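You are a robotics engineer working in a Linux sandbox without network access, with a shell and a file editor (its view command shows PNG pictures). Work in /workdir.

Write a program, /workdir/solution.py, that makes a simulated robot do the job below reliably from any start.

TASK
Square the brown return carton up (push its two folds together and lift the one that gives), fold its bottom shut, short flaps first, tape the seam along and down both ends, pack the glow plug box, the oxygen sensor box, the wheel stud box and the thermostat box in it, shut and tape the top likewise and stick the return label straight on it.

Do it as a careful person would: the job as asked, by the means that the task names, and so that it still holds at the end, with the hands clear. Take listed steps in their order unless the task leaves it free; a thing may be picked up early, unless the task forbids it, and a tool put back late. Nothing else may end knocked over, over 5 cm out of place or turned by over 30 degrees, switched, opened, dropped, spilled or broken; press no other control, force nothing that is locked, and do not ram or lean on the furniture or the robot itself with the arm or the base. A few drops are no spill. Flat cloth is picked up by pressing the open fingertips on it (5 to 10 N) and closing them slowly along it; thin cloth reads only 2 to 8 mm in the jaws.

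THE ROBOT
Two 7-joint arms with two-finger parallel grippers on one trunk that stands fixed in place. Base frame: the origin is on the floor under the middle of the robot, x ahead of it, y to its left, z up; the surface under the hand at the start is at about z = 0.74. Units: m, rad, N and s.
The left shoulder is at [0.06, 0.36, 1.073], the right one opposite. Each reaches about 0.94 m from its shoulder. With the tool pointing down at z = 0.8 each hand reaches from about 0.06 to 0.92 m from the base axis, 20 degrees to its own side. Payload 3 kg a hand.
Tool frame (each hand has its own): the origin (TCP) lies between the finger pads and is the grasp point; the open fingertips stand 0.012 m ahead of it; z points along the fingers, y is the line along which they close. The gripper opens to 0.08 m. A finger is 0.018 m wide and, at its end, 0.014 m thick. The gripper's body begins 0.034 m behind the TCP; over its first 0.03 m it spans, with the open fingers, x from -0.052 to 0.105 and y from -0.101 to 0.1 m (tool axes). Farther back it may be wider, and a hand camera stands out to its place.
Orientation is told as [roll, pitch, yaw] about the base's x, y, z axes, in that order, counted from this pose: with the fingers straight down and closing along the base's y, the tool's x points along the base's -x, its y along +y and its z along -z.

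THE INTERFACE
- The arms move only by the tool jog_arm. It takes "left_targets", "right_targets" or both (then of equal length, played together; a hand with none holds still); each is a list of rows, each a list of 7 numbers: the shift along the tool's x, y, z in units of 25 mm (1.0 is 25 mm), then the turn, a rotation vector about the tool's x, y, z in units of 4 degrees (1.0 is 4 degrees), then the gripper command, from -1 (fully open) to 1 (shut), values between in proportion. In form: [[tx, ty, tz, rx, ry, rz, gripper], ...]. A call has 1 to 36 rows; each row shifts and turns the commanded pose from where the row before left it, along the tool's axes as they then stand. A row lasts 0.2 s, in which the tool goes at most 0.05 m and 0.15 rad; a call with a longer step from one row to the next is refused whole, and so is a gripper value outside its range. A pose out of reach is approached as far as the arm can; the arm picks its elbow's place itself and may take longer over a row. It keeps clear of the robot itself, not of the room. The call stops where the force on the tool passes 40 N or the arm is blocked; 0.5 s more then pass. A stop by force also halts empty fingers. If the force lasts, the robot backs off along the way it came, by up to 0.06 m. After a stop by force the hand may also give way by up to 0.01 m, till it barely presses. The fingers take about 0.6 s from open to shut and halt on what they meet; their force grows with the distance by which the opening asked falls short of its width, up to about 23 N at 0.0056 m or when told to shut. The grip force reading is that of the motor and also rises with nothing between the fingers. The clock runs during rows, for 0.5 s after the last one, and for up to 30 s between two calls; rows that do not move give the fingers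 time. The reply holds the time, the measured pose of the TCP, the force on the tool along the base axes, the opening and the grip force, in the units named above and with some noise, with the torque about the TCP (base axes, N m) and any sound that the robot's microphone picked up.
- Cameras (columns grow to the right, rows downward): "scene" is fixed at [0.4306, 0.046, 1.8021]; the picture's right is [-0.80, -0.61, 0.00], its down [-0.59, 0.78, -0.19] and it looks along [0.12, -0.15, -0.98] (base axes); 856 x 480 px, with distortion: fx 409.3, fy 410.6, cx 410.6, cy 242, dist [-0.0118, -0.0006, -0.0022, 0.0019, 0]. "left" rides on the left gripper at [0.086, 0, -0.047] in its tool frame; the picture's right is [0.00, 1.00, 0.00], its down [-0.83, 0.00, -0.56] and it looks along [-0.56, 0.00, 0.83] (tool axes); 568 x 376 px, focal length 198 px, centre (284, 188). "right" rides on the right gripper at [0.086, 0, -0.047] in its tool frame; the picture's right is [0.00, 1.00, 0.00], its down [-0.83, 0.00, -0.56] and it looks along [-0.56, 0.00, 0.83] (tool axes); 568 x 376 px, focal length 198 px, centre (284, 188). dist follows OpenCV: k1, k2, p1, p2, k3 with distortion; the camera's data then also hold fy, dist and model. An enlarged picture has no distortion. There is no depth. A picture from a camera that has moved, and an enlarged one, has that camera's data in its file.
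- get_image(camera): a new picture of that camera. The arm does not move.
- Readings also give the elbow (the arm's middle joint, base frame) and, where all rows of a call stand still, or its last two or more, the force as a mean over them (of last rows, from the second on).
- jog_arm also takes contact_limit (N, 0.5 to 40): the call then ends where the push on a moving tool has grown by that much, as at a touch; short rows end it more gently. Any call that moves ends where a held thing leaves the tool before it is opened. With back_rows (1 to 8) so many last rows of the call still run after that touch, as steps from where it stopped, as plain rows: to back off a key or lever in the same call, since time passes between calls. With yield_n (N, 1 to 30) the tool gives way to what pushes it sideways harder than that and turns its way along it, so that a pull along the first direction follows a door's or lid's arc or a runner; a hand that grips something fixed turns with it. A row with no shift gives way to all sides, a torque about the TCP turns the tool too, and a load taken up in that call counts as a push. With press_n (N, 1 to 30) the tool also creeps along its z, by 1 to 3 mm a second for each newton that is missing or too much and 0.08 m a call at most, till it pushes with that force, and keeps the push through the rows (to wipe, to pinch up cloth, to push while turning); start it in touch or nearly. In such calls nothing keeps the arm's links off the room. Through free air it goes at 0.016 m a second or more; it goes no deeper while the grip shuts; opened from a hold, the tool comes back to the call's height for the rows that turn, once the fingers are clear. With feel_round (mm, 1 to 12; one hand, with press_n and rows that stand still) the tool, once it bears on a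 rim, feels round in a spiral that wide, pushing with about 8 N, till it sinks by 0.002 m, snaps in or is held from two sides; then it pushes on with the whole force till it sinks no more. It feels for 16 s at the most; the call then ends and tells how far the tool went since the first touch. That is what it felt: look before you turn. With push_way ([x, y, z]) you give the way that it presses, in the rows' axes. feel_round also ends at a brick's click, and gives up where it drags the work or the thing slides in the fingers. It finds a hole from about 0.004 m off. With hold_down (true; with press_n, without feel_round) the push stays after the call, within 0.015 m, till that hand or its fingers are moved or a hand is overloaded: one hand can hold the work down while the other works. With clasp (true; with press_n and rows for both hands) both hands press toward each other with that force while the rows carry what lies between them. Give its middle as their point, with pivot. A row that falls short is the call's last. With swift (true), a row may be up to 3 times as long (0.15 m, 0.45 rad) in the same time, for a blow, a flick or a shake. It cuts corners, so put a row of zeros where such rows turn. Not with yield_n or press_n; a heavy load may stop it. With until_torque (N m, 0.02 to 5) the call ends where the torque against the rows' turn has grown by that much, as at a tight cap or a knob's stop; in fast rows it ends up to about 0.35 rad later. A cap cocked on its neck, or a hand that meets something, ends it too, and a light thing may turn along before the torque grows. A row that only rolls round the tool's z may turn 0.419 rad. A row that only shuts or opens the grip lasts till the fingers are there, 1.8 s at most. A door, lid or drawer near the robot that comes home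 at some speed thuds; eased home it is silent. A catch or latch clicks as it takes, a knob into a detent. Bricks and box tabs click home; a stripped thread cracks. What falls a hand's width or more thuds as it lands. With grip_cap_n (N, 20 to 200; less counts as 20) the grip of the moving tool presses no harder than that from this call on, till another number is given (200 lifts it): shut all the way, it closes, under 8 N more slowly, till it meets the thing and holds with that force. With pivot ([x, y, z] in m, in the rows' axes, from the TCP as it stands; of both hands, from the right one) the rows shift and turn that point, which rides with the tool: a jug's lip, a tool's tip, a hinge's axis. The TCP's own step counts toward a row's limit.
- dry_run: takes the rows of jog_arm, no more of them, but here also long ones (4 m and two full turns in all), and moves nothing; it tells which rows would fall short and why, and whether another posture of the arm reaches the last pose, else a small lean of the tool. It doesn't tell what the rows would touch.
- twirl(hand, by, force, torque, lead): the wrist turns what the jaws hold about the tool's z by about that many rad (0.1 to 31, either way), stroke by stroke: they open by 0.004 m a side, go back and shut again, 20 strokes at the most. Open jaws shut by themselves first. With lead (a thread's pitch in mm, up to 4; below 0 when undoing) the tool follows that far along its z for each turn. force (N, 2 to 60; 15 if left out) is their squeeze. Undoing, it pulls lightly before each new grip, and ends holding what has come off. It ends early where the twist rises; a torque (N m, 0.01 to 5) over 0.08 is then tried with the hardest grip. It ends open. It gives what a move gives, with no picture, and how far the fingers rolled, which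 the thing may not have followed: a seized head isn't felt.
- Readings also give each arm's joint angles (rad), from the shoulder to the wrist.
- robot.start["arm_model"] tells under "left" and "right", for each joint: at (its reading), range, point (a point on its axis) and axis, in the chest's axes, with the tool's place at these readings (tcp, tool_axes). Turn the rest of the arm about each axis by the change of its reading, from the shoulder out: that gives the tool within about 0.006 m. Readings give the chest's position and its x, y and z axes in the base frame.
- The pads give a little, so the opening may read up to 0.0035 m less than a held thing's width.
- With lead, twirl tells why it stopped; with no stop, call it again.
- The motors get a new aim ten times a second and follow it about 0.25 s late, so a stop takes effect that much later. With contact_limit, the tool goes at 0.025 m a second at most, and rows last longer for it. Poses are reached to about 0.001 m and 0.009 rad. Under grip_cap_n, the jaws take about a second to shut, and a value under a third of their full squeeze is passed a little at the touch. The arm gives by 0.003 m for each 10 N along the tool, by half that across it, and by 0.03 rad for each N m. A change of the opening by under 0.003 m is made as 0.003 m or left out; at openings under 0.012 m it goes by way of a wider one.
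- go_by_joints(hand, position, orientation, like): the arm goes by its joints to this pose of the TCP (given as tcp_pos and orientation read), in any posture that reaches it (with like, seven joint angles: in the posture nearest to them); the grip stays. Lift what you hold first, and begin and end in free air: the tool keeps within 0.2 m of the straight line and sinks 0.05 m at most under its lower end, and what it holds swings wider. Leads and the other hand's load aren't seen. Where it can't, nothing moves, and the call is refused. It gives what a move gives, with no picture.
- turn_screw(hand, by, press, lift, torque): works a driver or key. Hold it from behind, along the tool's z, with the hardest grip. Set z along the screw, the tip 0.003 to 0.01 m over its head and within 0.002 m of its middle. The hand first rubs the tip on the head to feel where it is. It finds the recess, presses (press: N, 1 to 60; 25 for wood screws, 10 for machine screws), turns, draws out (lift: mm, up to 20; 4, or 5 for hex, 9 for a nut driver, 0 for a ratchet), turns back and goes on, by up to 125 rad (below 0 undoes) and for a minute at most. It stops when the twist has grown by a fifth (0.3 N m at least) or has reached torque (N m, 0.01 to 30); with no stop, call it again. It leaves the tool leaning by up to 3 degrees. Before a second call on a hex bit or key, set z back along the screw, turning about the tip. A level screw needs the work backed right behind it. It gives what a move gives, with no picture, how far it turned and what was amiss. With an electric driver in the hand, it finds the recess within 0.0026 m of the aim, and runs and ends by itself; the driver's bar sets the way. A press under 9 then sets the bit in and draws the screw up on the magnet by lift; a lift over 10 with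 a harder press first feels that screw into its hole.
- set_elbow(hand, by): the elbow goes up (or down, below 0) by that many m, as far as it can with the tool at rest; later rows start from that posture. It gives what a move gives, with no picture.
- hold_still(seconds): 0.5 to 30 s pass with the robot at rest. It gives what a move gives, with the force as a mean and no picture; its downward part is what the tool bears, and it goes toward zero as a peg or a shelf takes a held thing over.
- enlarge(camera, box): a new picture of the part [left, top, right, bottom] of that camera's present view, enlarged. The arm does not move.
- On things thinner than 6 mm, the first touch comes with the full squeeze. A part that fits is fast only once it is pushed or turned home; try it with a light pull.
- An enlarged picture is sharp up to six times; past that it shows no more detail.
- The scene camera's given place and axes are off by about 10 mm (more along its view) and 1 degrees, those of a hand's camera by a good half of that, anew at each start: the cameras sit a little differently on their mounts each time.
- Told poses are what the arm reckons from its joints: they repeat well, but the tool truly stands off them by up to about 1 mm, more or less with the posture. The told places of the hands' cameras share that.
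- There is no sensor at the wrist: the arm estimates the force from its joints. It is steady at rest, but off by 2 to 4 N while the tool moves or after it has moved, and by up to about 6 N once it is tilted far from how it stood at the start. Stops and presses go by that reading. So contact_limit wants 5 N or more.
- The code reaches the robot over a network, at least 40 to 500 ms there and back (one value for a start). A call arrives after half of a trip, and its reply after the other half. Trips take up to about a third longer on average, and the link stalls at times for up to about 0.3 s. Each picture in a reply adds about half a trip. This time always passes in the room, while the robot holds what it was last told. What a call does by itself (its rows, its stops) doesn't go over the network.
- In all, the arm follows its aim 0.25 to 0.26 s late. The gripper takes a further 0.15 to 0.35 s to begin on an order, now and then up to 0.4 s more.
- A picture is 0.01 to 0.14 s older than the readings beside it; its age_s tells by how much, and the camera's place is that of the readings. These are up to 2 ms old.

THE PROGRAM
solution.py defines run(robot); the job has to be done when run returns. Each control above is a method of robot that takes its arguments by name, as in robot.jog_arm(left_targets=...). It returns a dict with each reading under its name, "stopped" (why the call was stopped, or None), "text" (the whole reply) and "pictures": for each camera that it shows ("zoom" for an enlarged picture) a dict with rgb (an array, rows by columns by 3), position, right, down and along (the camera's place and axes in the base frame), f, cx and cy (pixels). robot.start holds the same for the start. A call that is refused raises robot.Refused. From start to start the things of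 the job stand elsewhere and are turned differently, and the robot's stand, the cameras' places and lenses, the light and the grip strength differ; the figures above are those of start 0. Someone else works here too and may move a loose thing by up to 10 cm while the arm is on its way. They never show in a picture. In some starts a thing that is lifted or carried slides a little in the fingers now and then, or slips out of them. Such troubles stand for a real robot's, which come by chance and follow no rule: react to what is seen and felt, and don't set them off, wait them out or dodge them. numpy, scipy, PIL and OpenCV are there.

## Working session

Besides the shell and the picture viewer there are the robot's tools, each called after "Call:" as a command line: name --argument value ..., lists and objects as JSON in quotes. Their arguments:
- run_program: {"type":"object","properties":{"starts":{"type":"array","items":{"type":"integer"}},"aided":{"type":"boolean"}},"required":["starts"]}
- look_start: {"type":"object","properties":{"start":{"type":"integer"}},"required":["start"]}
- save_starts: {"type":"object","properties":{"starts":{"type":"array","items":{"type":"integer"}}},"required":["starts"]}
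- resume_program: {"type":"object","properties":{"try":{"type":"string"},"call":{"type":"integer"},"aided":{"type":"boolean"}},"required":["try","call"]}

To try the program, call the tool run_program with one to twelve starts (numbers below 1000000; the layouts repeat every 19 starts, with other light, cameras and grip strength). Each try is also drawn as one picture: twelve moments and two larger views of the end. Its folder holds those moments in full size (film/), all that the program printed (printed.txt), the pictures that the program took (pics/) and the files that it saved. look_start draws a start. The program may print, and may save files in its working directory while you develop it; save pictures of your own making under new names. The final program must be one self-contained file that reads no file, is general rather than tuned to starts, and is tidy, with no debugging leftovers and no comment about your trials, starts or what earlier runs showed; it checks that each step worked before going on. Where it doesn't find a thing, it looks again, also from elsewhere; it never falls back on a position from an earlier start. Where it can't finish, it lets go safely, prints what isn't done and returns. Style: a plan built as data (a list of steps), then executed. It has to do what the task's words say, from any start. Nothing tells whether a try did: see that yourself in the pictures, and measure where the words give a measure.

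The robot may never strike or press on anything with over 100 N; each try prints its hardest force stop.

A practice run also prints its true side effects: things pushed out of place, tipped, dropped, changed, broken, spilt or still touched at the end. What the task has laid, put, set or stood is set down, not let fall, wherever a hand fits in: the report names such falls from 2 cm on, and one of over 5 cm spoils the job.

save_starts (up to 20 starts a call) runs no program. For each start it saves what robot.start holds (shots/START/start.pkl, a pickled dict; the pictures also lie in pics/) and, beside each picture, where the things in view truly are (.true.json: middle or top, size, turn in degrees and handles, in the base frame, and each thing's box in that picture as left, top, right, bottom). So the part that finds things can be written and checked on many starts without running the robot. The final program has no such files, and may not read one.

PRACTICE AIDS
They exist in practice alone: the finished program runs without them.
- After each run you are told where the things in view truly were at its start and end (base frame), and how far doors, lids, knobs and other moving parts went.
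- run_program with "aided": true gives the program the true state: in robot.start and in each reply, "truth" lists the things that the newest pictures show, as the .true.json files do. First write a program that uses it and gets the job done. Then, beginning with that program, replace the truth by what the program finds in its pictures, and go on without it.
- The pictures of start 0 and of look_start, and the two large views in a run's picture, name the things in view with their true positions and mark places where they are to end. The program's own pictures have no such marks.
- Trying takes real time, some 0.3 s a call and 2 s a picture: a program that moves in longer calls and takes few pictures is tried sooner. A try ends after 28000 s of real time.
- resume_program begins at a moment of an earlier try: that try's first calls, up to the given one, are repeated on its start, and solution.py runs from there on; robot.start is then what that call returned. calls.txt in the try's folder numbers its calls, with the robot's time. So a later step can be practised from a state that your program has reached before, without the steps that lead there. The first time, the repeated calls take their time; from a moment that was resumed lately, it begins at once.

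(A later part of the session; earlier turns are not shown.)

```bash
cd /workdir; dev/LL | grep -v misses
```

```text
##### 073_start38
== 0 check the cameras @ 1 t=1.1
== 1 find the things @ 24 t=22.1
== 2 choose where to work @ 39 t=22.1
station [ 0.565 -0.225] goal [-0.01  0.08] -2 lying [ 0.03 -0.  ] 8
== 3 square the carton up @ 39 t=22.1
#46 t=42 grip | l e=[0,0,0] F=[1,0,4] g=54.7/17
#50 t=49 set down | l e=[-1,0,1] F=[3,1,0] g=54.7/16
#62 t=70 grip | l e=[-1,0,1] F=[1,-2,0] g=49.0/16
#66 t=78 set down | l e=[-1,-1,1] F=[1,1,2] g=49.0/17
#78 t=99 grip | l e=[0,0,1] F=[1,-2,1] g=41.3/17
#82 t=105 set down | l e=[-1,1,1] F=[2,-1,0] g=41.3/17
#97 t=128 press [0.011 0.009] | l e=[-1,-1,6] F=[-1,5,12] g=0.0 | r e=[1,0,5] F=[-1,-2,14] g=0.0
#113 t=164 hook0.002 | l e=[0,1,0] F=[0,3,1] g=0.0 | r e=[1,-1,2] F=[0,-4,9] g=0.0
#115 t=169 over | r e=[1,1,1] F=[1,0,5] g=0.0
#121   tube: [-29. -26.] -10 fit 0.978 skew -1 [] err [44. -6.] -0.1 | lw=86
== 4 stand it bottom up @ 121 t=184.3
#127 t=197 pinch | l e=[0,0,-1] F=[1,-3,2] g=3.4/28
#130 t=208 down | l e=[0,0,2] F=[0,0,5] g=3.4/28
#139   bottom open: [19. -3.] 5 fit 0.985 skew -7 [4. 4. 1. 5.] err [ 9. -9.] -0.1 | lw=85
== 5 fold the short bottom flaps @ 139 t=224.0
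#144 t=236 short | l e=[1,-2,3] F=[0,-4,6] g=80.0 | r e=[1,2,1] F=[-2,4,7] g=80.0
#150   bottom half shut: [18. -5.] 4 fit 0.970 skew -6 [100.  95.  -4.   4.] err [5. 1.] -0.5 | lbf=90 lw=89 rbf=88
== 6 fold the long bottom flaps @ 150 t=255.3
#161   bottom half shut: [18.  1.] 4 fit 0.969 skew -5 [ 89. 101.  -3.   4.] err [ 5. -2.] -0.2 | lbf=90 lw=88 rbf=88
#165 t=286 long | l e=[-1,-1,3] F=[-1,-1,9] g=80.0 | r e=[1,0,3] F=[3,0,11] g=80.0
#171   bottom folded: [16. -1.] 5 fit 0.958 skew -7 [99. 96. 56. 52.] err [ 0. -4.] 0.8 | bbf=50 fbf=51 lbf=90 lw=88 rbf=90
== 7 tape the bottom @ 171 t=304.2
#182   bottom folded: [17. -1.] 3 fit 0.958 skew -7 [95. 93. 57. 52.] err [ 1. -5.] 1.4 | bbf=50 fbf=49 lbf=90 lw=88 rbf=89
#190 t=336 grip | r e=[0,0,-1] F=[-1,0,5] g=22.1/28
#207 t=368 hold | l e=[1,0,10] F=[-1,-1,20] g=78.7
  wall d=2.5 F=4.2 True
  seam z=2.1 F=12.3 True  seam z=3.1 F=9.8 True  seam z=3.3 F=7.6 True
  seam z=3.2 F=12.8 True  seam z=4.3 F=9.8 True  seam z=4.5 F=8.8 True
#242 t=431 hold | l e=[1,1,6] F=[1,1,11] g=79.8
  wall d=2.5 F=6.5 True
#250   !jog_arm heard: snap
  heard  snap [1 1 1 1 1 1 1 1 1 1]
#258 t=469 set down | r e=[0,-1,1] F=[1,0,-2] g=22.1/28
#265   bottom taped: [16. -3.] 4 fit 0.948 skew -8 [94. 94. 98. 96.] err [ 2. -3.] 1.9 | bbf=90 fbf=90 lbf=90 lw=88 rbf=90
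== 8 lay the carton on its side @ 265 t=477.9
#272 t=491 clasp | l e=[0,5,-1] F=[-3,12,4] g=29.4/0 | r e=[2,-6,1] F=[0,-14,4] g=29.9/0
#274 t=499 down | l e=[1,5,2] F=[-2,9,8] g=30.6/3 | r e=[2,-7,1] F=[-1,-14,5] g=29.8/1
#281   on its side: [31. -2.] -0 fit 0.970 skew 7 [] err [14.  4.] -3.2 | bbf=90 fbf=90 lbf=90 lw=88 rbf=90
== 9 stand it on its bottom @ 281 t=509.7
#287 t=522 pinch | l e=[0,1,-1] F=[3,-2,4] g=3.5/28
#289 t=530 down | l e=[3,2,3] F=[2,1,7] g=3.4/28
#296   top open: [ 4. -2.] -2 fit 0.986 skew 3 [1. 4. 1. 3.] err [ 5. -6.] 0.2 | lw=88
== 10 open the top wide @ 296 t=542.6
#301 t=553 splay | l e=[1,2,2] F=[2,0,5] g=35.8/0 | r e=[1,-2,2] F=[0,0,8] g=35.7/0
#308 t=568 splay | l e=[0,0,4] F=[1,-2,10] g=36.5/0 | r e=[2,-1,2] F=[-1,0,6] g=35.8/0
#314   top wide open: [-12.  34.] -3 fit 0.976 skew 3 [-43. -39. -52. -40.] err [ 1. -4.] -0.6 | btf=-54 ftf=-43 ltf=-44 lw=88 rtf=-46
== 11 pack the glow plug box @ 314 t=580.3
#323 t=592 grip | l e=[0,2,-2] F=[0,0,1] g=41.3/18
#329 t=610 in -0 | l e=[1,0,0] F=[2,-1,0] g=41.3/18
#334   see glow plug box packed at [ 9. 71.] -4 z=21 tilt=0 err [-1. -1.] -1
#337   top wide open: [-13.  35.] -2 fit 0.978 skew 3 [-41. -41. -52. -42.] err [ 0. -3.] -0.4 | btf=-54 ftf=-43 ltf=-44 lw=88 rtf=-46
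== 12 pack the oxygen sensor box @ 337 t=624.2
#346 t=638 grip | l e=[0,2,-2] F=[0,0,2] g=49.0/17
#351 t=652 in -2 | l e=[3,1,-2] F=[0,0,-1] g=49.0/16
#356   see oxygen sensor box packed at [ -6. -85.] 12 z=30 tilt=0 err [-0. -5.] 14
#359   top wide open: [-13.  34.] -3 fit 0.977 skew 4 [-42. -40. -51. -42.] err [ 0. -3.] -0.7 | btf=-54 ftf=-43 ltf=-44 lw=88 rtf=-46
== 13 pack the wheel stud box @ 359 t=666.1
#368 t=678 grip | l e=[0,1,-1] F=[0,-2,2] g=49.4/16
#373 t=693 in -2 | l e=[2,1,-2] F=[0,-1,0] g=49.4/17
#377   see wheel stud box packed NONE
1650, in steps
<run_path>.Trouble: the wheel stud box does not show in the carton

#379   S fail bbf=90 btf=-54 carton=[86,4,52]/-84/90 ftf=-43 glow=[11,71,21]/-178/0 ltf=-44 lw=88 oxygen=[-5,-79,30]/3/0 rbf=90 rtf=-46 wheel=[-21,4,24]/-84/0
END 379 t=699
##### 073_start40
== 0 check the cameras @ 1 t=1.1
== 1 find the things @ 24 t=20.3
== 2 choose where to work @ 40 t=20.3
station [ 0.575 -0.212] goal [0.01 0.08] -2 lying [ 0.03 -0.  ] 8
== 3 square the carton up @ 40 t=20.3
#47 t=36 grip | l e=[0,1,0] F=[0,0,0] g=41.4/18
#51 t=43 set down | l e=[0,1,0] F=[1,-1,-2] g=41.4/19
#64 t=60 press [0.01  0.008] | l e=[0,0,4] F=[-4,2,11] g=0.0 | r e=[0,0,4] F=[-2,0,11] g=0.0
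#81 t=95 hook0.005 | l e=[0,1,0] F=[0,2,-1] g=0.0 | r e=[1,-2,5] F=[-2,-4,10] g=0.0
#83 t=100 over | r e=[0,0,1] F=[1,-1,2] g=0.0
#89   tube: [ -9. -27.] -10 fit 0.978 skew 3 [] err [45. -2.] 0.3 | lw=89
== 4 stand it bottom up @ 89 t=116.2
#95 t=128 pinch | l e=[0,0,-1] F=[-1,0,0] g=3.4/38
#98 t=138 down | l e=[0,0,2] F=[0,1,3] g=3.4/38
#105   bottom open: [14. -4.] 4 fit 0.691 skew -7 [-3.  4. 13.  3.] err [  7. -10.] 0.4 | lw=85
#108   bottom open: [11.  3.] 4 fit 0.976 skew -7 [4. 1. 0. 2.] err [ 3. -4.] 0.4 | lw=85
== 5 fold the short bottom flaps @ 108 t=154.4
#115 t=169 short | l e=[1,-1,3] F=[0,-5,2] g=80.0 | r e=[1,0,1] F=[-1,5,7] g=80.0
#121   bottom half shut: [14.  5.] 4 fit 0.794 skew -4 [97. 97. -1.  3.] err [4. 3.] -0.2 | lbf=88 lw=89 rbf=91
#124   bottom half shut: [9. 4.] 4 fit 0.954 skew -1 [95. 93.  2. -0.] err [-1.  1.] -0.1 | lbf=88 lw=89 rbf=91
== 6 fold the long bottom flaps @ 124 t=191.7
#137   bottom half shut: [15.  2.] 4 fit 0.794 skew -6 [96. 98. -1.  4.] err [ 5. -1.] -0.4 | lbf=88 lw=88 rbf=91
#140   bottom half shut: [11. -1.] 4 fit 0.953 skew 0 [93. 91.  1.  0.] err [ 1. -4.] -0.4 | lbf=88 lw=88 rbf=91
#144 t=227 long | l e=[1,-1,4] F=[0,-2,9] g=80.0 | r e=[1,-2,3] F=[2,1,10] g=80.0
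#150   bottom folded: [10. -3.] 5 fit 0.961 skew -5 [95. 94. 55. 51.] err [ 1. -5.] 0.8 | bbf=50 fbf=50 lbf=90 lw=88 rbf=91
== 7 tape the bottom @ 150 t=243.8
#161   bottom folded: [10. -3.] 4 fit 0.961 skew -4 [94. 92. 54. 51.] err [ 2. -6.] 1.6 | bbf=49 fbf=49 lbf=90 lw=88 rbf=91
#169 t=271 grip | r e=[-1,-1,-1] F=[0,-1,-1] g=22.1/38
   REFUSED go_by_joints it found no way there; nothing moved
#188 t=306 hold | l e=[1,0,10] F=[-1,2,19] g=79.0
  wall d=5.0 F=3.0 True
  seam z=1.2 F=7.0 True  seam z=0.7 F=10.5 True  seam z=1.1 F=10.7 True
  seam z=1.9 F=12.4 True  seam z=2.9 F=4.9 True  seam z=1.7 F=10.8 True
#223 t=365 hold | l e=[1,1,3] F=[-3,3,10] g=80.0
  wall d=0.0 F=4.2 True
#230   !jog_arm heard: snap
  heard  snap [1 1 1 1 1 1 1 1 1 1]
#238 t=400 set down | r e=[0,-1,1] F=[1,0,-4] g=22.1/38
#245   bottom taped: [10. -3.] 4 fit 0.950 skew -8 [94. 93. 97. 96.] err [ 1. -3.] 2.1 | bbf=90 fbf=90 lbf=90 lw=88 rbf=91
== 8 lay the carton on its side @ 245 t=409.1
#252 t=421 clasp | l e=[-1,6,-2] F=[-6,11,4] g=30.0/0 | r e=[1,-7,1] F=[6,-8,3] g=30.4/1
#254 t=428 down | l e=[0,4,1] F=[-4,9,8] g=30.9/3 | r e=[1,-8,0] F=[5,-9,2] g=30.4/1
#261   on its side: [31. -2.] 1 fit 0.975 skew 8 [] err [19.  5.] -2.3 | bbf=90 fbf=90 lbf=90 lw=88 rbf=90
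== 9 stand it on its bottom @ 261 t=438.9
#267 t=450 pinch | l e=[0,1,-2] F=[-1,-3,1] g=3.4/38
#269 t=458 down | l e=[1,1,4] F=[-2,2,8] g=3.4/39
#276   top open: [ 2. -3.] -2 fit 0.982 skew 3 [1. 4. 2. 3.] err [ 4. -7.] 0.2 | lw=88
== 10 open the top wide @ 276 t=470.1
#281 t=480 splay | l e=[1,2,1] F=[-1,0,4] g=35.5/0 | r e=[0,-1,2] F=[2,0,2] g=36.7/1
#288 t=494 splay | l e=[1,1,1] F=[1,-1,7] g=36.7/0 | r e=[0,-1,1] F=[-3,2,6] g=35.9/0
#294   top wide open: [-6. 35.] -2 fit 0.977 skew 3 [-43. -38. -52. -42.] err [ 0. -3.] -0.1 | btf=-55 ftf=-43 ltf=-44 lw=88 rtf=-46
== 11 pack the glow plug box @ 294 t=506.2
#303 t=518 grip | l e=[1,2,-1] F=[0,0,-1] g=41.4/18
#308 t=532 in -1 | l e=[0,1,-1] F=[0,0,-2] g=41.4/18
#313   see glow plug box packed at [ 9. 76.] -2 z=21 tilt=0 err [-1.  3.] 1
#316   top wide open: [-6. 35.] -2 fit 0.977 skew 3 [-43. -38. -52. -42.] err [ 0. -3.] -0.2 | btf=-55 ftf=-43 ltf=-44 lw=88 rtf=-46
== 12 pack the oxygen sensor box @ 316 t=544.9
#325 t=556 grip | l e=[1,1,0] F=[-1,1,0] g=48.9/18
#330 t=570 in -3 | l e=[0,1,-3] F=[0,-1,-2] g=48.9/19
#335   see oxygen sensor box packed at [ -6. -65.] -0 z=30 tilt=0 err [-1.  4.] 0
#338   top wide open: [-6. 35.] -2 fit 0.977 skew 3 [-42. -39. -53. -41.] err [ 0. -2.] -0.2 | btf=-55 ftf=-43 ltf=-44 lw=88 rtf=-46
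== 13 pack the wheel stud box @ 338 t=582.8
#347 t=593 grip | l e=[0,2,0] F=[0,0,0] g=49.3/18
#352 t=606 in -3 | l e=[1,2,-3] F=[-1,-1,-2] g=49.3/18
#356   see wheel stud box packed at [-22.   7.] -89 z=24 tilt=0 err [1. 2.] 2
#359   top wide open: [-6. 36.] -2 fit 0.977 skew 3 [-42. -39. -53. -41.] err [ 0. -2.] -0.1 | btf=-55 ftf=-43 ltf=-44 lw=88 rtf=-46
== 14 pack the thermostat box @ 359 t=618.7
#368 t=629 grip | l e=[0,2,-1] F=[0,1,0] g=54.8/18
#373 t=642 in -3 | l e=[0,2,-3] F=[-2,0,-2] g=54.8/19
#377   see thermostat box packed at [45.  7.] -0 z=29 tilt=0 err [-1.  1.] 0
#380   top wide open: [-7. 35.] -2 fit 0.975 skew 3 [-43. -39. -51. -43.] err [-1. -3.] -0.2 | btf=-55 ftf=-43 ltf=-44 lw=88 rtf=-46
== 15 fold the short top flaps @ 380 t=654.2
#385 t=666 short | l e=[0,-1,0] F=[1,-4,4] g=80.0 | r e=[0,1,2] F=[0,6,6] g=80.0
#391   top half shut: [-5. 35.] -2 fit 0.972 skew 1 [ 62.  63. -53. -41.] err [ 1. -3.] -0.2 | btf=-55 ftf=-43 ltf=57 lw=88 rtf=56
== 16 fold the long top flaps @ 391 t=675.2
#402   top half shut: [-4.  3.] -2 fit 0.972 skew 1 [ 63.  65. -53. -40.] err [ 2. -3.] -0.3 | btf=-55 ftf=-43 ltf=57 lw=88 rtf=56
#408 t=709 far80 | l e=[1,2,1] F=[-1,0,9] g=0.0 | r e=[0,-1,3] F=[0,3,11] g=80.0
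#414 t=724 near | l e=[-6,0,-4] F=[-12,-1,2] g=80.0 | r e=[5,-4,9] F=[11,1,18] g=79.6
#420   top folded: [-10.  -1.] -22 fit 0.794 skew 29 [98. 92. 30. 52.] err [-28.  -6.] -17.9 | btf=-60 ftf=51 ltf=89 lw=88 rtf=86
#423   top folded: [-26.  -1.] 18 fit 0.710 skew -30 [ 35. 134.  37.  70.] err [-44.  -8.] 22.1 | btf=-60 ftf=51 ltf=89 lw=88 rtf=86
 steps
<run_path>.Trouble: the carton does not have the shape that it should

#425   S fail btf=-60 carton=[109,-4,52]/-86/90 fbf=90 ftf=51 glow=[34,69,21]/-179/0 lbf=90 ltf=89 lw=88 oxygen=[15,-73,30]/3/0 rtf=86 thermostat=[69,0,28]/94/0 wheel=[0,2,24]/-87/0
END 425 t=744
```

```bash
cd /workdir && ls && wc src/*.py
```

```text
dev
off
pics
runs
shots
solution.py
src
start0
view
  264  1382 11184 src/a_core.py
  159  1332  8614 src/b_1poses.py
   48   241  2136 src/b_2room.py
  137   912  7476 src/b_3sight.py
  167  1057  8854 src/b_4finders.py
  164   761  6926 src/c_1survey.py
  159   943  8118 src/c_2layout.py
  218  1114 10172 src/c_3carton.py
  216  1089  9416 src/c_4things.py
   31   170  1444 src/c_9plan.py
    1     3    28 src/t0.py
    4   120  1809 src/tr.py
   87   879  7448 src/z_dev.py
 1655 10003 83625 total
```

```bash
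cd /workdir/src && cat a_core.py b_1poses.py
```

```text
from collections import namedtuple

import cv2
import numpy as np
from scipy.optimize import least_squares, minimize
from scipy.spatial.transform import Rotation

# ---------------------------------------------------------------- geometry

D = np.pi / 180
TABLE = 0.74
EX, EY, UP = np.eye(3)
DOWN = np.diag([-1.0, 1.0, -1.0])
SIDE = {'left': 1, 'right': -1}
TIP = 0.012
OPEN = 0.08


class Trouble(Exception):
    """A step could not be done."""


def turn(vector):
    return Rotation.from_rotvec(vector).as_matrix()


def rotvec(matrix):
    return Rotation.from_matrix(matrix).as_rotvec()


def axes(z, y):
    """The tool axes with the fingers along z, closing as nearly along y as they can."""
    z = np.array(z, float) / np.linalg.norm(z)
    y = y - z * (y @ z)
    y = y / np.linalg.norm(y)
    return np.column_stack([np.cross(y, z), y, z])


def upright(yaw=0.0, pitch=0.0):
    """A hand that points down, turned by yaw; a positive pitch raises its camera. In degrees."""
    return turn(UP * yaw * D) @ turn(EY * pitch * D) @ DOWN


def wrap(angle, period=360.0):
    return (angle + period / 2) % period - period / 2


class Pose:
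    """A place and axes of the TCP, with the opening that is wanted there (None keeps it)."""

    def __init__(self, p, R, gap=None):
        self.p, self.R, self.gap = np.array(p, float), R, gap

    def moved(self, by):
        return Pose(self.p + by, self.R, self.gap)

    def raised(self, by):
        return self.moved(UP * by)

    def at_height(self, z):
        return self.raised(TABLE + z - self.p[2])

    def opened(self, gap):
        return Pose(self.p, self.R, gap)


class Frame:
    """A spot on the table with a heading in degrees; z counts from the table top."""

    def __init__(self, xy, yaw):
        self.o, self.yaw, self.R = np.array([xy[0], xy[1], TABLE]), yaw, turn(UP * yaw * D)

    def at(self, x, y, z=0.0):
        return self.o + self.R @ [x, y, z]

    def place(self, points):
        return points @ self.R.T + self.o

    def local(self, points):
        return (points - self.o) @ self.R

    def shifted(self, x, y, yaw=0.0):
        return Frame(self.at(x, y), self.yaw + yaw)

    def toward(self, other, share):
        return Frame(self.o + (other.o - self.o) * share, self.yaw + wrap(other.yaw - self.yaw) * share)

    def pose(self, p, R, gap=None):
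        return Pose(self.at(*p), self.R @ R, gap)

    def tips(self, p, R, gap=None):
        """The pose that has the middle of the fingertips at p."""
        return self.pose(np.array(p) - R[:, 2] * TIP, R, gap)


# ---------------------------------------------------------------- the arms

SHOULDER = {hand: np.array([0.06, 0.36 * side, 1.073]) for hand, side in SIDE.items()}
READY = {hand: Pose([0.54, 0.44 * side, 1.08], upright(), OPEN) for hand, side in SIDE.items()}
PARK = {hand: Pose([0.31, 0.54 * side, 1.09], upright(), OPEN) for hand, side in SIDE.items()}


def bearing(hand, p):
    """The direction of p from the shoulder, in degrees."""
    d = p - SHOULDER[hand]
    return np.arctan2(d[1], d[0]) / D


def lean_and_yaw(hand, pose):
    """A pose's lean off straight down, and its yaw within the turn that the wrist has."""
    lean = np.cross(-UP, pose.R[:, 2])
    lean *= np.arccos(np.clip(-pose.R[2, 2], -1, 1)) / (np.linalg.norm(lean) + 1e-12)
    flat = turn(-lean) @ pose.R @ DOWN
    middle = bearing(hand, pose.p) - 45 * SIDE[hand]
    return lean, middle + wrap(np.arctan2(flat[1, 0], flat[0, 0]) / D - middle)


def wrist_room(hand, pose):
    """About how many degrees the last joint is from its stops at this pose."""
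    return 164 - abs(lean_and_yaw(hand, pose)[1] - bearing(hand, pose.p) + 45 * SIDE[hand])


def reach_room(hand, pose):
    """About how far the pose is inside the arm's reach."""
    d = pose.p - pose.R[:, 2] * 0.207 - SHOULDER[hand]
    along = d @ pose.R[:, 2]
    return 0.719 - np.hypot(along, np.sqrt(max(0.0, d @ d - along ** 2)) - 0.088)


class Arms:
    """Moves the hands through poses and keeps track of what they were last told."""

    def __init__(self, robot):
        self.robot, self.model = robot, robot.start['arm_model']
        self.now = robot.hold_still(seconds=0.5)
        self.aim = {hand: self.pose(hand).opened(0.0 if self.now[hand + '_gripper_force'] > 5 else self.gap(hand)) for hand in SIDE}
        self.heard = ''

    def pose(self, hand):
        return Pose(self.now[hand + '_tcp_pos'], Rotation.from_euler('xyz', self.now[hand + '_orientation']).as_matrix() @ DOWN)

    def force(self, hand):
        return np.array(self.now[hand + '_wrist_force'])

    def gap(self, hand):
        return self.now[hand + '_finger_gap']

    def joints(self, hand):
        return np.array(self.now[hand + '_joint angles'])

    def wait(self, seconds):
        self.now = self.robot.hold_still(seconds=seconds)

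    def resync(self):
        self.aim = {hand: self.pose(hand).opened(self.aim[hand].gap) for hand in SIDE}

    def rows(self, ways, step, swing):
        """The rows that take the hands through their ways together, and the aims at the end."""
        rows, aims = {hand: [] for hand in ways}, {hand: self.aim[hand] for hand in ways}
        for goals in zip(*ways.values()):
            legs = {hand: (goal.p - aims[hand].p, rotvec(aims[hand].R.T @ goal.R)) for hand, goal in zip(ways, goals)}
            count = max(1, *(int(np.ceil(max(np.linalg.norm(d) / step, np.linalg.norm(r) / swing))) for d, r in legs.values()))
            for hand, goal in zip(ways, goals):
                (d, r), start = legs[hand], aims[hand]
                gap = start.gap if goal.gap is None else goal.gap
                for k in range(count):
                    shift = (start.R @ turn(r * k / count)).T @ d / count
                    rows[hand].append([*map(float, shift / 0.025), *map(float, r / count / (4 * D)), float(np.clip(1 - gap / 0.04, -1, 1))])
                aims[hand] = goal.opened(gap)
        return rows, aims

    def reaches(self, **ways):
        rows, _ = self.rows(ways, 1.0, 2.0)
        try:
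            return 'every row is in reach' in self.robot.dry_run(**{hand + '_targets': r for hand, r in rows.items()})['text']
        except self.robot.Refused:
            return False

    def move(self, left=None, right=None, step=0.035, swing=0.12, must=True, **options):
        """Goes through the poses; tells whether it got there, or with must raises where it did not."""
        ways = {hand: way if isinstance(way, list) else [way] for hand, way in (('left', left), ('right', right)) if way}
        rows, aims = self.rows(ways, step, swing)
        self.heard = ''
        for first in range(0, len(next(iter(rows.values()))), 36):
            self.now = self.robot.jog_arm(**{hand + '_targets': r[first:first + 36] for hand, r in rows.items()}, **options)
            lines = self.now['text'].split('\n')
            self.heard += ' '.join(line[6:] for line in lines if line.startswith('heard:'))
            why = self.now['stopped'] or next((line for line in lines if 'out of reach' in line), None)
            if why:
                for hand, r in rows.items():
                    self.aim[hand] = self.aim[hand].opened((1 - r[min(first + 35, len(r) - 1)][6]) * 0.04)
                self.resync()
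                if must:
                    raise Trouble('a move was cut short: ' + why)
                return False
        self.aim.update(aims)
        return True

    def arc(self, hand, goal, height):
        """Poses that lead up, over at the height and down to the goal, turning the way the wrist can."""
        start = self.aim[hand]
        top = max(TABLE + height, min(start.p[2], goal.p[2]))
        ends = [pose.raised(max(0.0, top - pose.p[2])) for pose in (start, goal)]
        (lean0, yaw0), (lean1, yaw1) = (lean_and_yaw(hand, pose) for pose in ends)
        way = [ends[0].opened(None)]
        for k in np.linspace(0, 1, 5)[1:]:
            R = turn(lean0 + (lean1 - lean0) * k) @ upright(yaw0 + (yaw1 - yaw0) * k)
            way.append(Pose(ends[0].p + (ends[1].p - ends[0].p) * k, R, goal.gap))
        return way + [goal]

    def swing_to(self, hand, goal, like=None):
        """Goes by the joints, into the given posture or else into one with the elbow up; tells whether there was a way."""
        if like is None:
            side, heading = -SIDE[hand], bearing(hand, goal.p)
            like = [side * heading * D, 0.3, 0.0, 2.0, 0.0, 0.85, side * (heading - lean_and_yaw(hand, goal)[1]) * D]
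        angles = Rotation.from_matrix(goal.R @ DOWN).as_euler('xyz')
        try:
            self.now = self.robot.go_by_joints(hand=hand, position=goal.p.tolist(), orientation=angles.tolist(), like=list(map(float, like)))
        except self.robot.Refused:
            return False
        if self.now['stopped']:
            self.resync()
            raise Trouble('a swing was cut short: ' + self.now['stopped'])
        self.aim[hand] = goal.opened(self.aim[hand].gap)
        return True

    def pose_at(self, hand, angles):
        model, R, t = self.model[hand], np.eye(3), np.zeros(3)
        for axis, point, zero, angle in zip(model['axis'], model['point'], model['at'], angles):
            axis, point = R @ axis, R @ point + t
            Q = turn(axis / np.linalg.norm(axis) * (angle - zero))
            R, t = Q @ R, Q @ (t - point) + point
        _, y, z = np.array(model['tool_axes'])
        return Pose(R @ model['tcp'] + t + self.now['chest position'], R @ axes(z, y))

    def take_posture(self, hand, angles):
        """Goes by the joints to these joint angles, in shorter swings if a long one is refused."""
        if not self.swing_to(hand, self.pose_at(hand, angles), angles):
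            if np.abs(self.joints(hand) - angles).max() < 0.3:
                raise Trouble(f'the {hand} arm finds no way into its posture')
            self.take_posture(hand, (self.joints(hand) + angles) / 2)
            self.take_posture(hand, angles)

    def travel(self, height, left=None, right=None, step=0.045):
        """Takes one hand or both to their goals, crossing at no less than the height."""
        ways = {hand: self.arc(hand, goal, height) for hand, goal in (('left', left), ('right', right)) if goal}
        if self.reaches(**ways):
            return self.move(**ways, step=step, swing=0.14)
        for hand, way in ways.items():
            if self.reaches(**{hand: way}):
                self.move(**{hand: way}, step=step, swing=0.14)
            else:
                self.move(**{hand: way[0].raised(0.05)}, step=step, must=False)
                if not self.swing_to(hand, way[-2].raised(0.05)):
                    raise Trouble(f'the {hand} hand finds no way to its goal')
                self.move(**{hand: way[-2:]}, step=step)

    def straighten(self, *hands, gap=OPEN):
        """Brings the arms to where they wait, in their plain posture with the elbow up."""
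        self.travel(0.33, **{hand: READY[hand].opened(gap) for hand in hands})
        for hand in hands:
            if np.abs(self.joints(hand)[[2, 4]]).max() > 0.6:
                self.now = self.robot.set_elbow(hand=hand, by=0.3)
                self.swing_to(hand, READY[hand])
# ---------------------------------------------------------------- the things and the hand poses for them

LENGTH, WIDTH, FLAP = 0.124, 0.089, 0.086
MIDDLE_TO_FLAP_END, MIDDLE_TO_SHUT = 0.136, 0.052
RIM = {'bottom': 0.1865, 'top': 0.103}
FLOOR = 0.004
SHIFT = 0.10
BOXES = {'glow plug box': (0.100, 0.042, 0.028), 'oxygen sensor box': (0.090, 0.050, 0.045),
         'wheel stud box': (0.050, 0.060, 0.040), 'thermostat box': (0.056, 0.056, 0.050)}
Berth = namedtuple('Berth', 'pitch off_centre x y roll')
BERTHS = {'glow plug box': Berth(22, 0.0, 0.008, 0.061, 30), 'oxygen sensor box': Berth(9, 0.0, -0.006, -0.062, -25),
          'wheel stud box': Berth(12, 0.014, -0.009, 0.003, 0), 'thermostat box': Berth(22, -0.016, 0.029, 0.003, 0)}
PUSHING = ((2, 0.015), (3, 0.015), (4, 0.015), (6, 0.012), (8, 0.009), (12, 0.006), (16, 0.004), (22, 0.003), (30, 0.002))
LIFTING = ((40, 0.001), (50, 0), (60, 0), (70, 0), (80, 0), (88, 0, 0.01), (95, 0, 0.012))
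GENTLE, FIRM, TAPE_FORCE = 20, 200, 9
ANY_GRASP = ((0, 0.0), (20, 0.0), (0, 0.01), (0, -0.01))
SPLAY = {'short': dict(left=85, right=85), 'long': dict(left=100, right=78)}
GUN_PARTS = ((0.036, 0.009, (0.108, 0.066, 0.058)), (0.036, 0.009, (0.066, 0.108, 0.058)),
             (-0.088, -0.017, (0.13, 0.03, 0.045)), (0.115, -0.04, (0.08, 0.05, 0.056)))
ROLLER, HANDLE, ROLLER_RADIUS = np.array([0.1415, -0.0505, 0.0]), np.array([-0.050, -0.017, -0.002]), 0.012
SHOWINGS = [dict(left=(0.66, 0.12, 0.2), right=(0.52, -0.38, 0.2)), dict(left=(0.52, 0.08, 0.2), right=(0.66, -0.38, 0.2)),
            dict(left=(0.66, 0.1, 0.4), right=(0.66, -0.35, 0.4))]
GUN_GRASP = upright(0, -20)
WAY_TO_TAPING = [[-0.2, 0.0, 0.0, 2.0, 0.0, 1.15, -0.2], [-1.03, -0.09, 0.95, 2.09, -0.62, 1.24, -0.65],
                 [-1.8, -0.2, 1.83, 2.19, -1.2, 1.3, -1.11], [-1.83, 1.15, 1.49, 2.23, -1.85, -0.02, -2.02]]


def sin(degrees):
    return np.sin(degrees * D)


def cos(degrees):
    return np.cos(degrees * D)


def edge_pose(blank, hand, y, z, lean):
    """Shut fingers across the blank's length, their inner edge at (y, z), leaning outward."""
    R = upright(-90 * SIDE[hand], -lean)
    return blank.tips(np.array([0, y, z]) + R[:, 0] * 0.009, R, 0.0)


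def sliding_pose(blank, hand, z, lean):
    """Shut fingers on the flat carton; to reach farther the left hand leans toward its shoulder."""
    if hand == 'left' and lean:
        return blank.tips([-0.03, 0.06, z + 0.009 * sin(lean)], upright(135, lean), 0.0)
    return blank.tips([0, -0.1 + 0.1 * SIDE[hand], z], upright(-90 * SIDE[hand], 2), 0.0)


def squaring_poses(blank, angle, squeeze=0.0, below=0.008):
    """Both hands at the folds when the end walls have risen by the angle."""
    shift = -SHIFT * np.clip((angle - 20) / 60, 0, 1)
    lean = 8
    z = 0.018 * sin(lean) + 0.0015
    block = np.array([0.040 * cos(lean) - 0.058 * sin(lean), z + 0.058 * cos(lean) + 0.040 * sin(lean)])
    give = max(0, block[0] + 0.004 / sin(angle) - (block[1] - 0.004) / np.tan(angle * D)) if angle > 30 else 0
    left = edge_pose(blank, 'left', 0.121 + give - squeeze + shift, z, lean)
    right = edge_pose(blank, 'right', -0.122 - 0.17 * cos(angle) - 0.002 * sin(angle) + squeeze + shift,
                      0.004 + 0.17 * sin(angle) - below, np.interp(angle, [70, 95], [0, 10]))
    return left, right


def hook_pose(blank, angle, press):
    """The right hand on the risen fold: fingertips on the end wall, the gripper's body on the top wall."""
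    lean = min(angle - 105, 20)
    rise = min(0.058 * cos(lean) - 0.022 * sin(lean), 0.058 * cos(lean) - 0.043 * sin(lean))
    z = 0.008 + 0.17 * sin(angle) - rise - press
    return edge_pose(blank, 'right', -0.12 - 0.004 / sin(angle) - (z - 0.004) / np.tan(angle * D) - SHIFT, z, -lean)


def clasp_pose(hand, off):
    """Fingertips on an end wall of the standing carton, or off it by so much, from the carton's middle."""
    side, lean = SIDE[hand], 86
    R = turn(EY * -35 * D) @ axes([0, -side * sin(lean), -cos(lean)], side * EX)
    return Pose([-0.055, side * (LENGTH + off), 0.015] - R[:, 2] * TIP, R, 0.03)


def pinch_pose(gap, back=0.0):
    """The left hand on the left short flap of the lying carton, or back from it by so much, from the carton's middle."""
    return Pose([-0.125 - back, LENGTH - 0.002, 0.012], upright(180, 70), gap)


def rolled_pose(carton, middle, roll, pose):
    """Where a pose on the carton gets to when the carton's middle is at that height and it has rolled away from the robot."""
    R = turn(EY * roll * D)
    return carton.pose(UP * middle + R @ pose.p, R @ pose.R, pose.gap)


def flap_pose(carton, hand, kind, rim, angle, radius, lean, gap=OPEN, face=1, along=0.0, pitch=0.0):
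    """The hand's inner finger on a flap at this angle (0 upright, 90 shut), on its outer face or (face -1) its inner."""
    side = SIDE[hand]
    out = side * EY if kind == 'short' else -side * EX
    hinge = out * (LENGTH - 0.002) + UP * (rim - 0.0035) if kind == 'short' else out * (WIDTH - 0.002) + UP * rim + EY * along
    up, normal = UP * cos(angle) - out * sin(angle), face * (out * cos(angle) + UP * sin(angle))
    across = out * cos(lean) - UP * sin(lean)
    R = axes(-UP * cos(lean) - out * sin(lean), across * (side if kind == 'short' else -1)) @ turn(EY * pitch * D)
    finger = hinge + up * radius + normal * (0.002 + 0.007 * abs(normal @ across) + 0.009 * abs(normal @ R[:, 0]))
    overhang = (FLAP - radius) * max(0.0, sin(-angle - lean)) * (face > 0)
    return carton.tips(finger + across * (gap / 2 + 0.007 + overhang), R, gap)


def folding_pose(carton, hand, kind, rim, angle, aside=-0.009):
    radius = np.interp(angle, [0, 90, 130], [0.057, 0.044, 0.036])
    toward_robot = np.interp(carton.o[0], [0.57, 0.65], [0, 13]) * SIDE[hand] * (kind == 'long')
    return flap_pose(carton, hand, kind, rim, angle, radius, np.interp(angle, [-30, 50], [5, 29 + toward_robot]),
                     np.interp(angle, [-30, 0], [0.0, OPEN]), along=aside * SIDE[hand], pitch=-18 * (kind == 'long'))


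def keeper_pose(carton, z):
    """The left hand with its body across both short top flaps at that height, and its shut fingers between them."""
    return carton.pose([-0.056, 0, z - 0.034], upright(0, -3), 0.0)


def splay_pose(carton, hand, kind, angle):
    return flap_pose(carton, hand, kind, RIM['top'], angle, 0.062, np.interp(angle, [-50, 0], [0, 12]),
                     np.interp(angle, [-60, -20], [0.036, OPEN]), face=-1, along=-0.009 * SIDE[hand], pitch=-18 * (kind == 'long'))


def seam_pose(carton, z, y=0.06, lean=25):
    """An open hand with one fingertip on each side of the seam, leaning to the left or, below 0, to the right."""
    return carton.tips([0, y, z + 0.009 * sin(abs(lean))], upright(90 if lean < 0 else -90, -abs(lean)), OPEN)


def gun_pose(carton, y, z, tilt):
    """The right hand when the gun's roller is at (y, z) over the seam and its handle tilts to the left."""
    head, side = -(cos(tilt) * UP + sin(tilt) * EY), sin(tilt) * UP - cos(tilt) * EY
    G = np.column_stack([head, side, np.cross(head, side)])
    return carton.pose(np.array([0, y, z]) + G @ (HANDLE - ROLLER), G @ GUN_GRASP, 0.0)


def box_grasps(box, pitch, off_centre):
    """The ways to take a box from above, with the opening to come in with."""
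    length, width, height = box.size
    return [box.frame.shifted(0, 0, yaw).pose([-off_centre, 0, height - 0.001], upright(0, pitch), min(OPEN, across + 0.02))
            for yaw, across in ((0, width), (90, length), (180, width), (270, length)) if across < 0.07]


def inside_pose(carton, x, y, z, pitch, roll=0.0, gap=None):
    """The left hand in the open carton, its camera on the far side; a positive roll raises its left end."""
    return carton.pose([x, y, z], turn(EX * roll * D) @ upright(180, pitch), gap)


def label_pose(label, x, z, gap, tilt=40):
    """Fingers that close in the upright plane of the label's length, their tips at (x, z)."""
    return label.tips([x, 0, z], axes([cos(tilt), 0, -sin(tilt)], UP), gap)


def dab_pose(label, x, y, z, gap=0.0):
    """The right hand's fingertips on a spot of the label, leaning away from the hand that holds it."""
    return label.tips([x, y, z + 0.009 * sin(10)], upright(180, -10), gap)


def showing_pose(hand, eye, x, y, height):
    """Shut fingers held side-on to a camera, at that height on its line of sight to a spot of the table."""
    spot = np.array([x, y, TABLE])
    sight = axes(spot - eye, -SIDE[hand] * EY)
    fingers = sight[:, 2] * cos(65) + sight[:, 1] * sin(65)
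    return Pose(spot + sight[:, 2] * height / sight[2, 2], axes(fingers, sight[:, 0]), 0.0)
```

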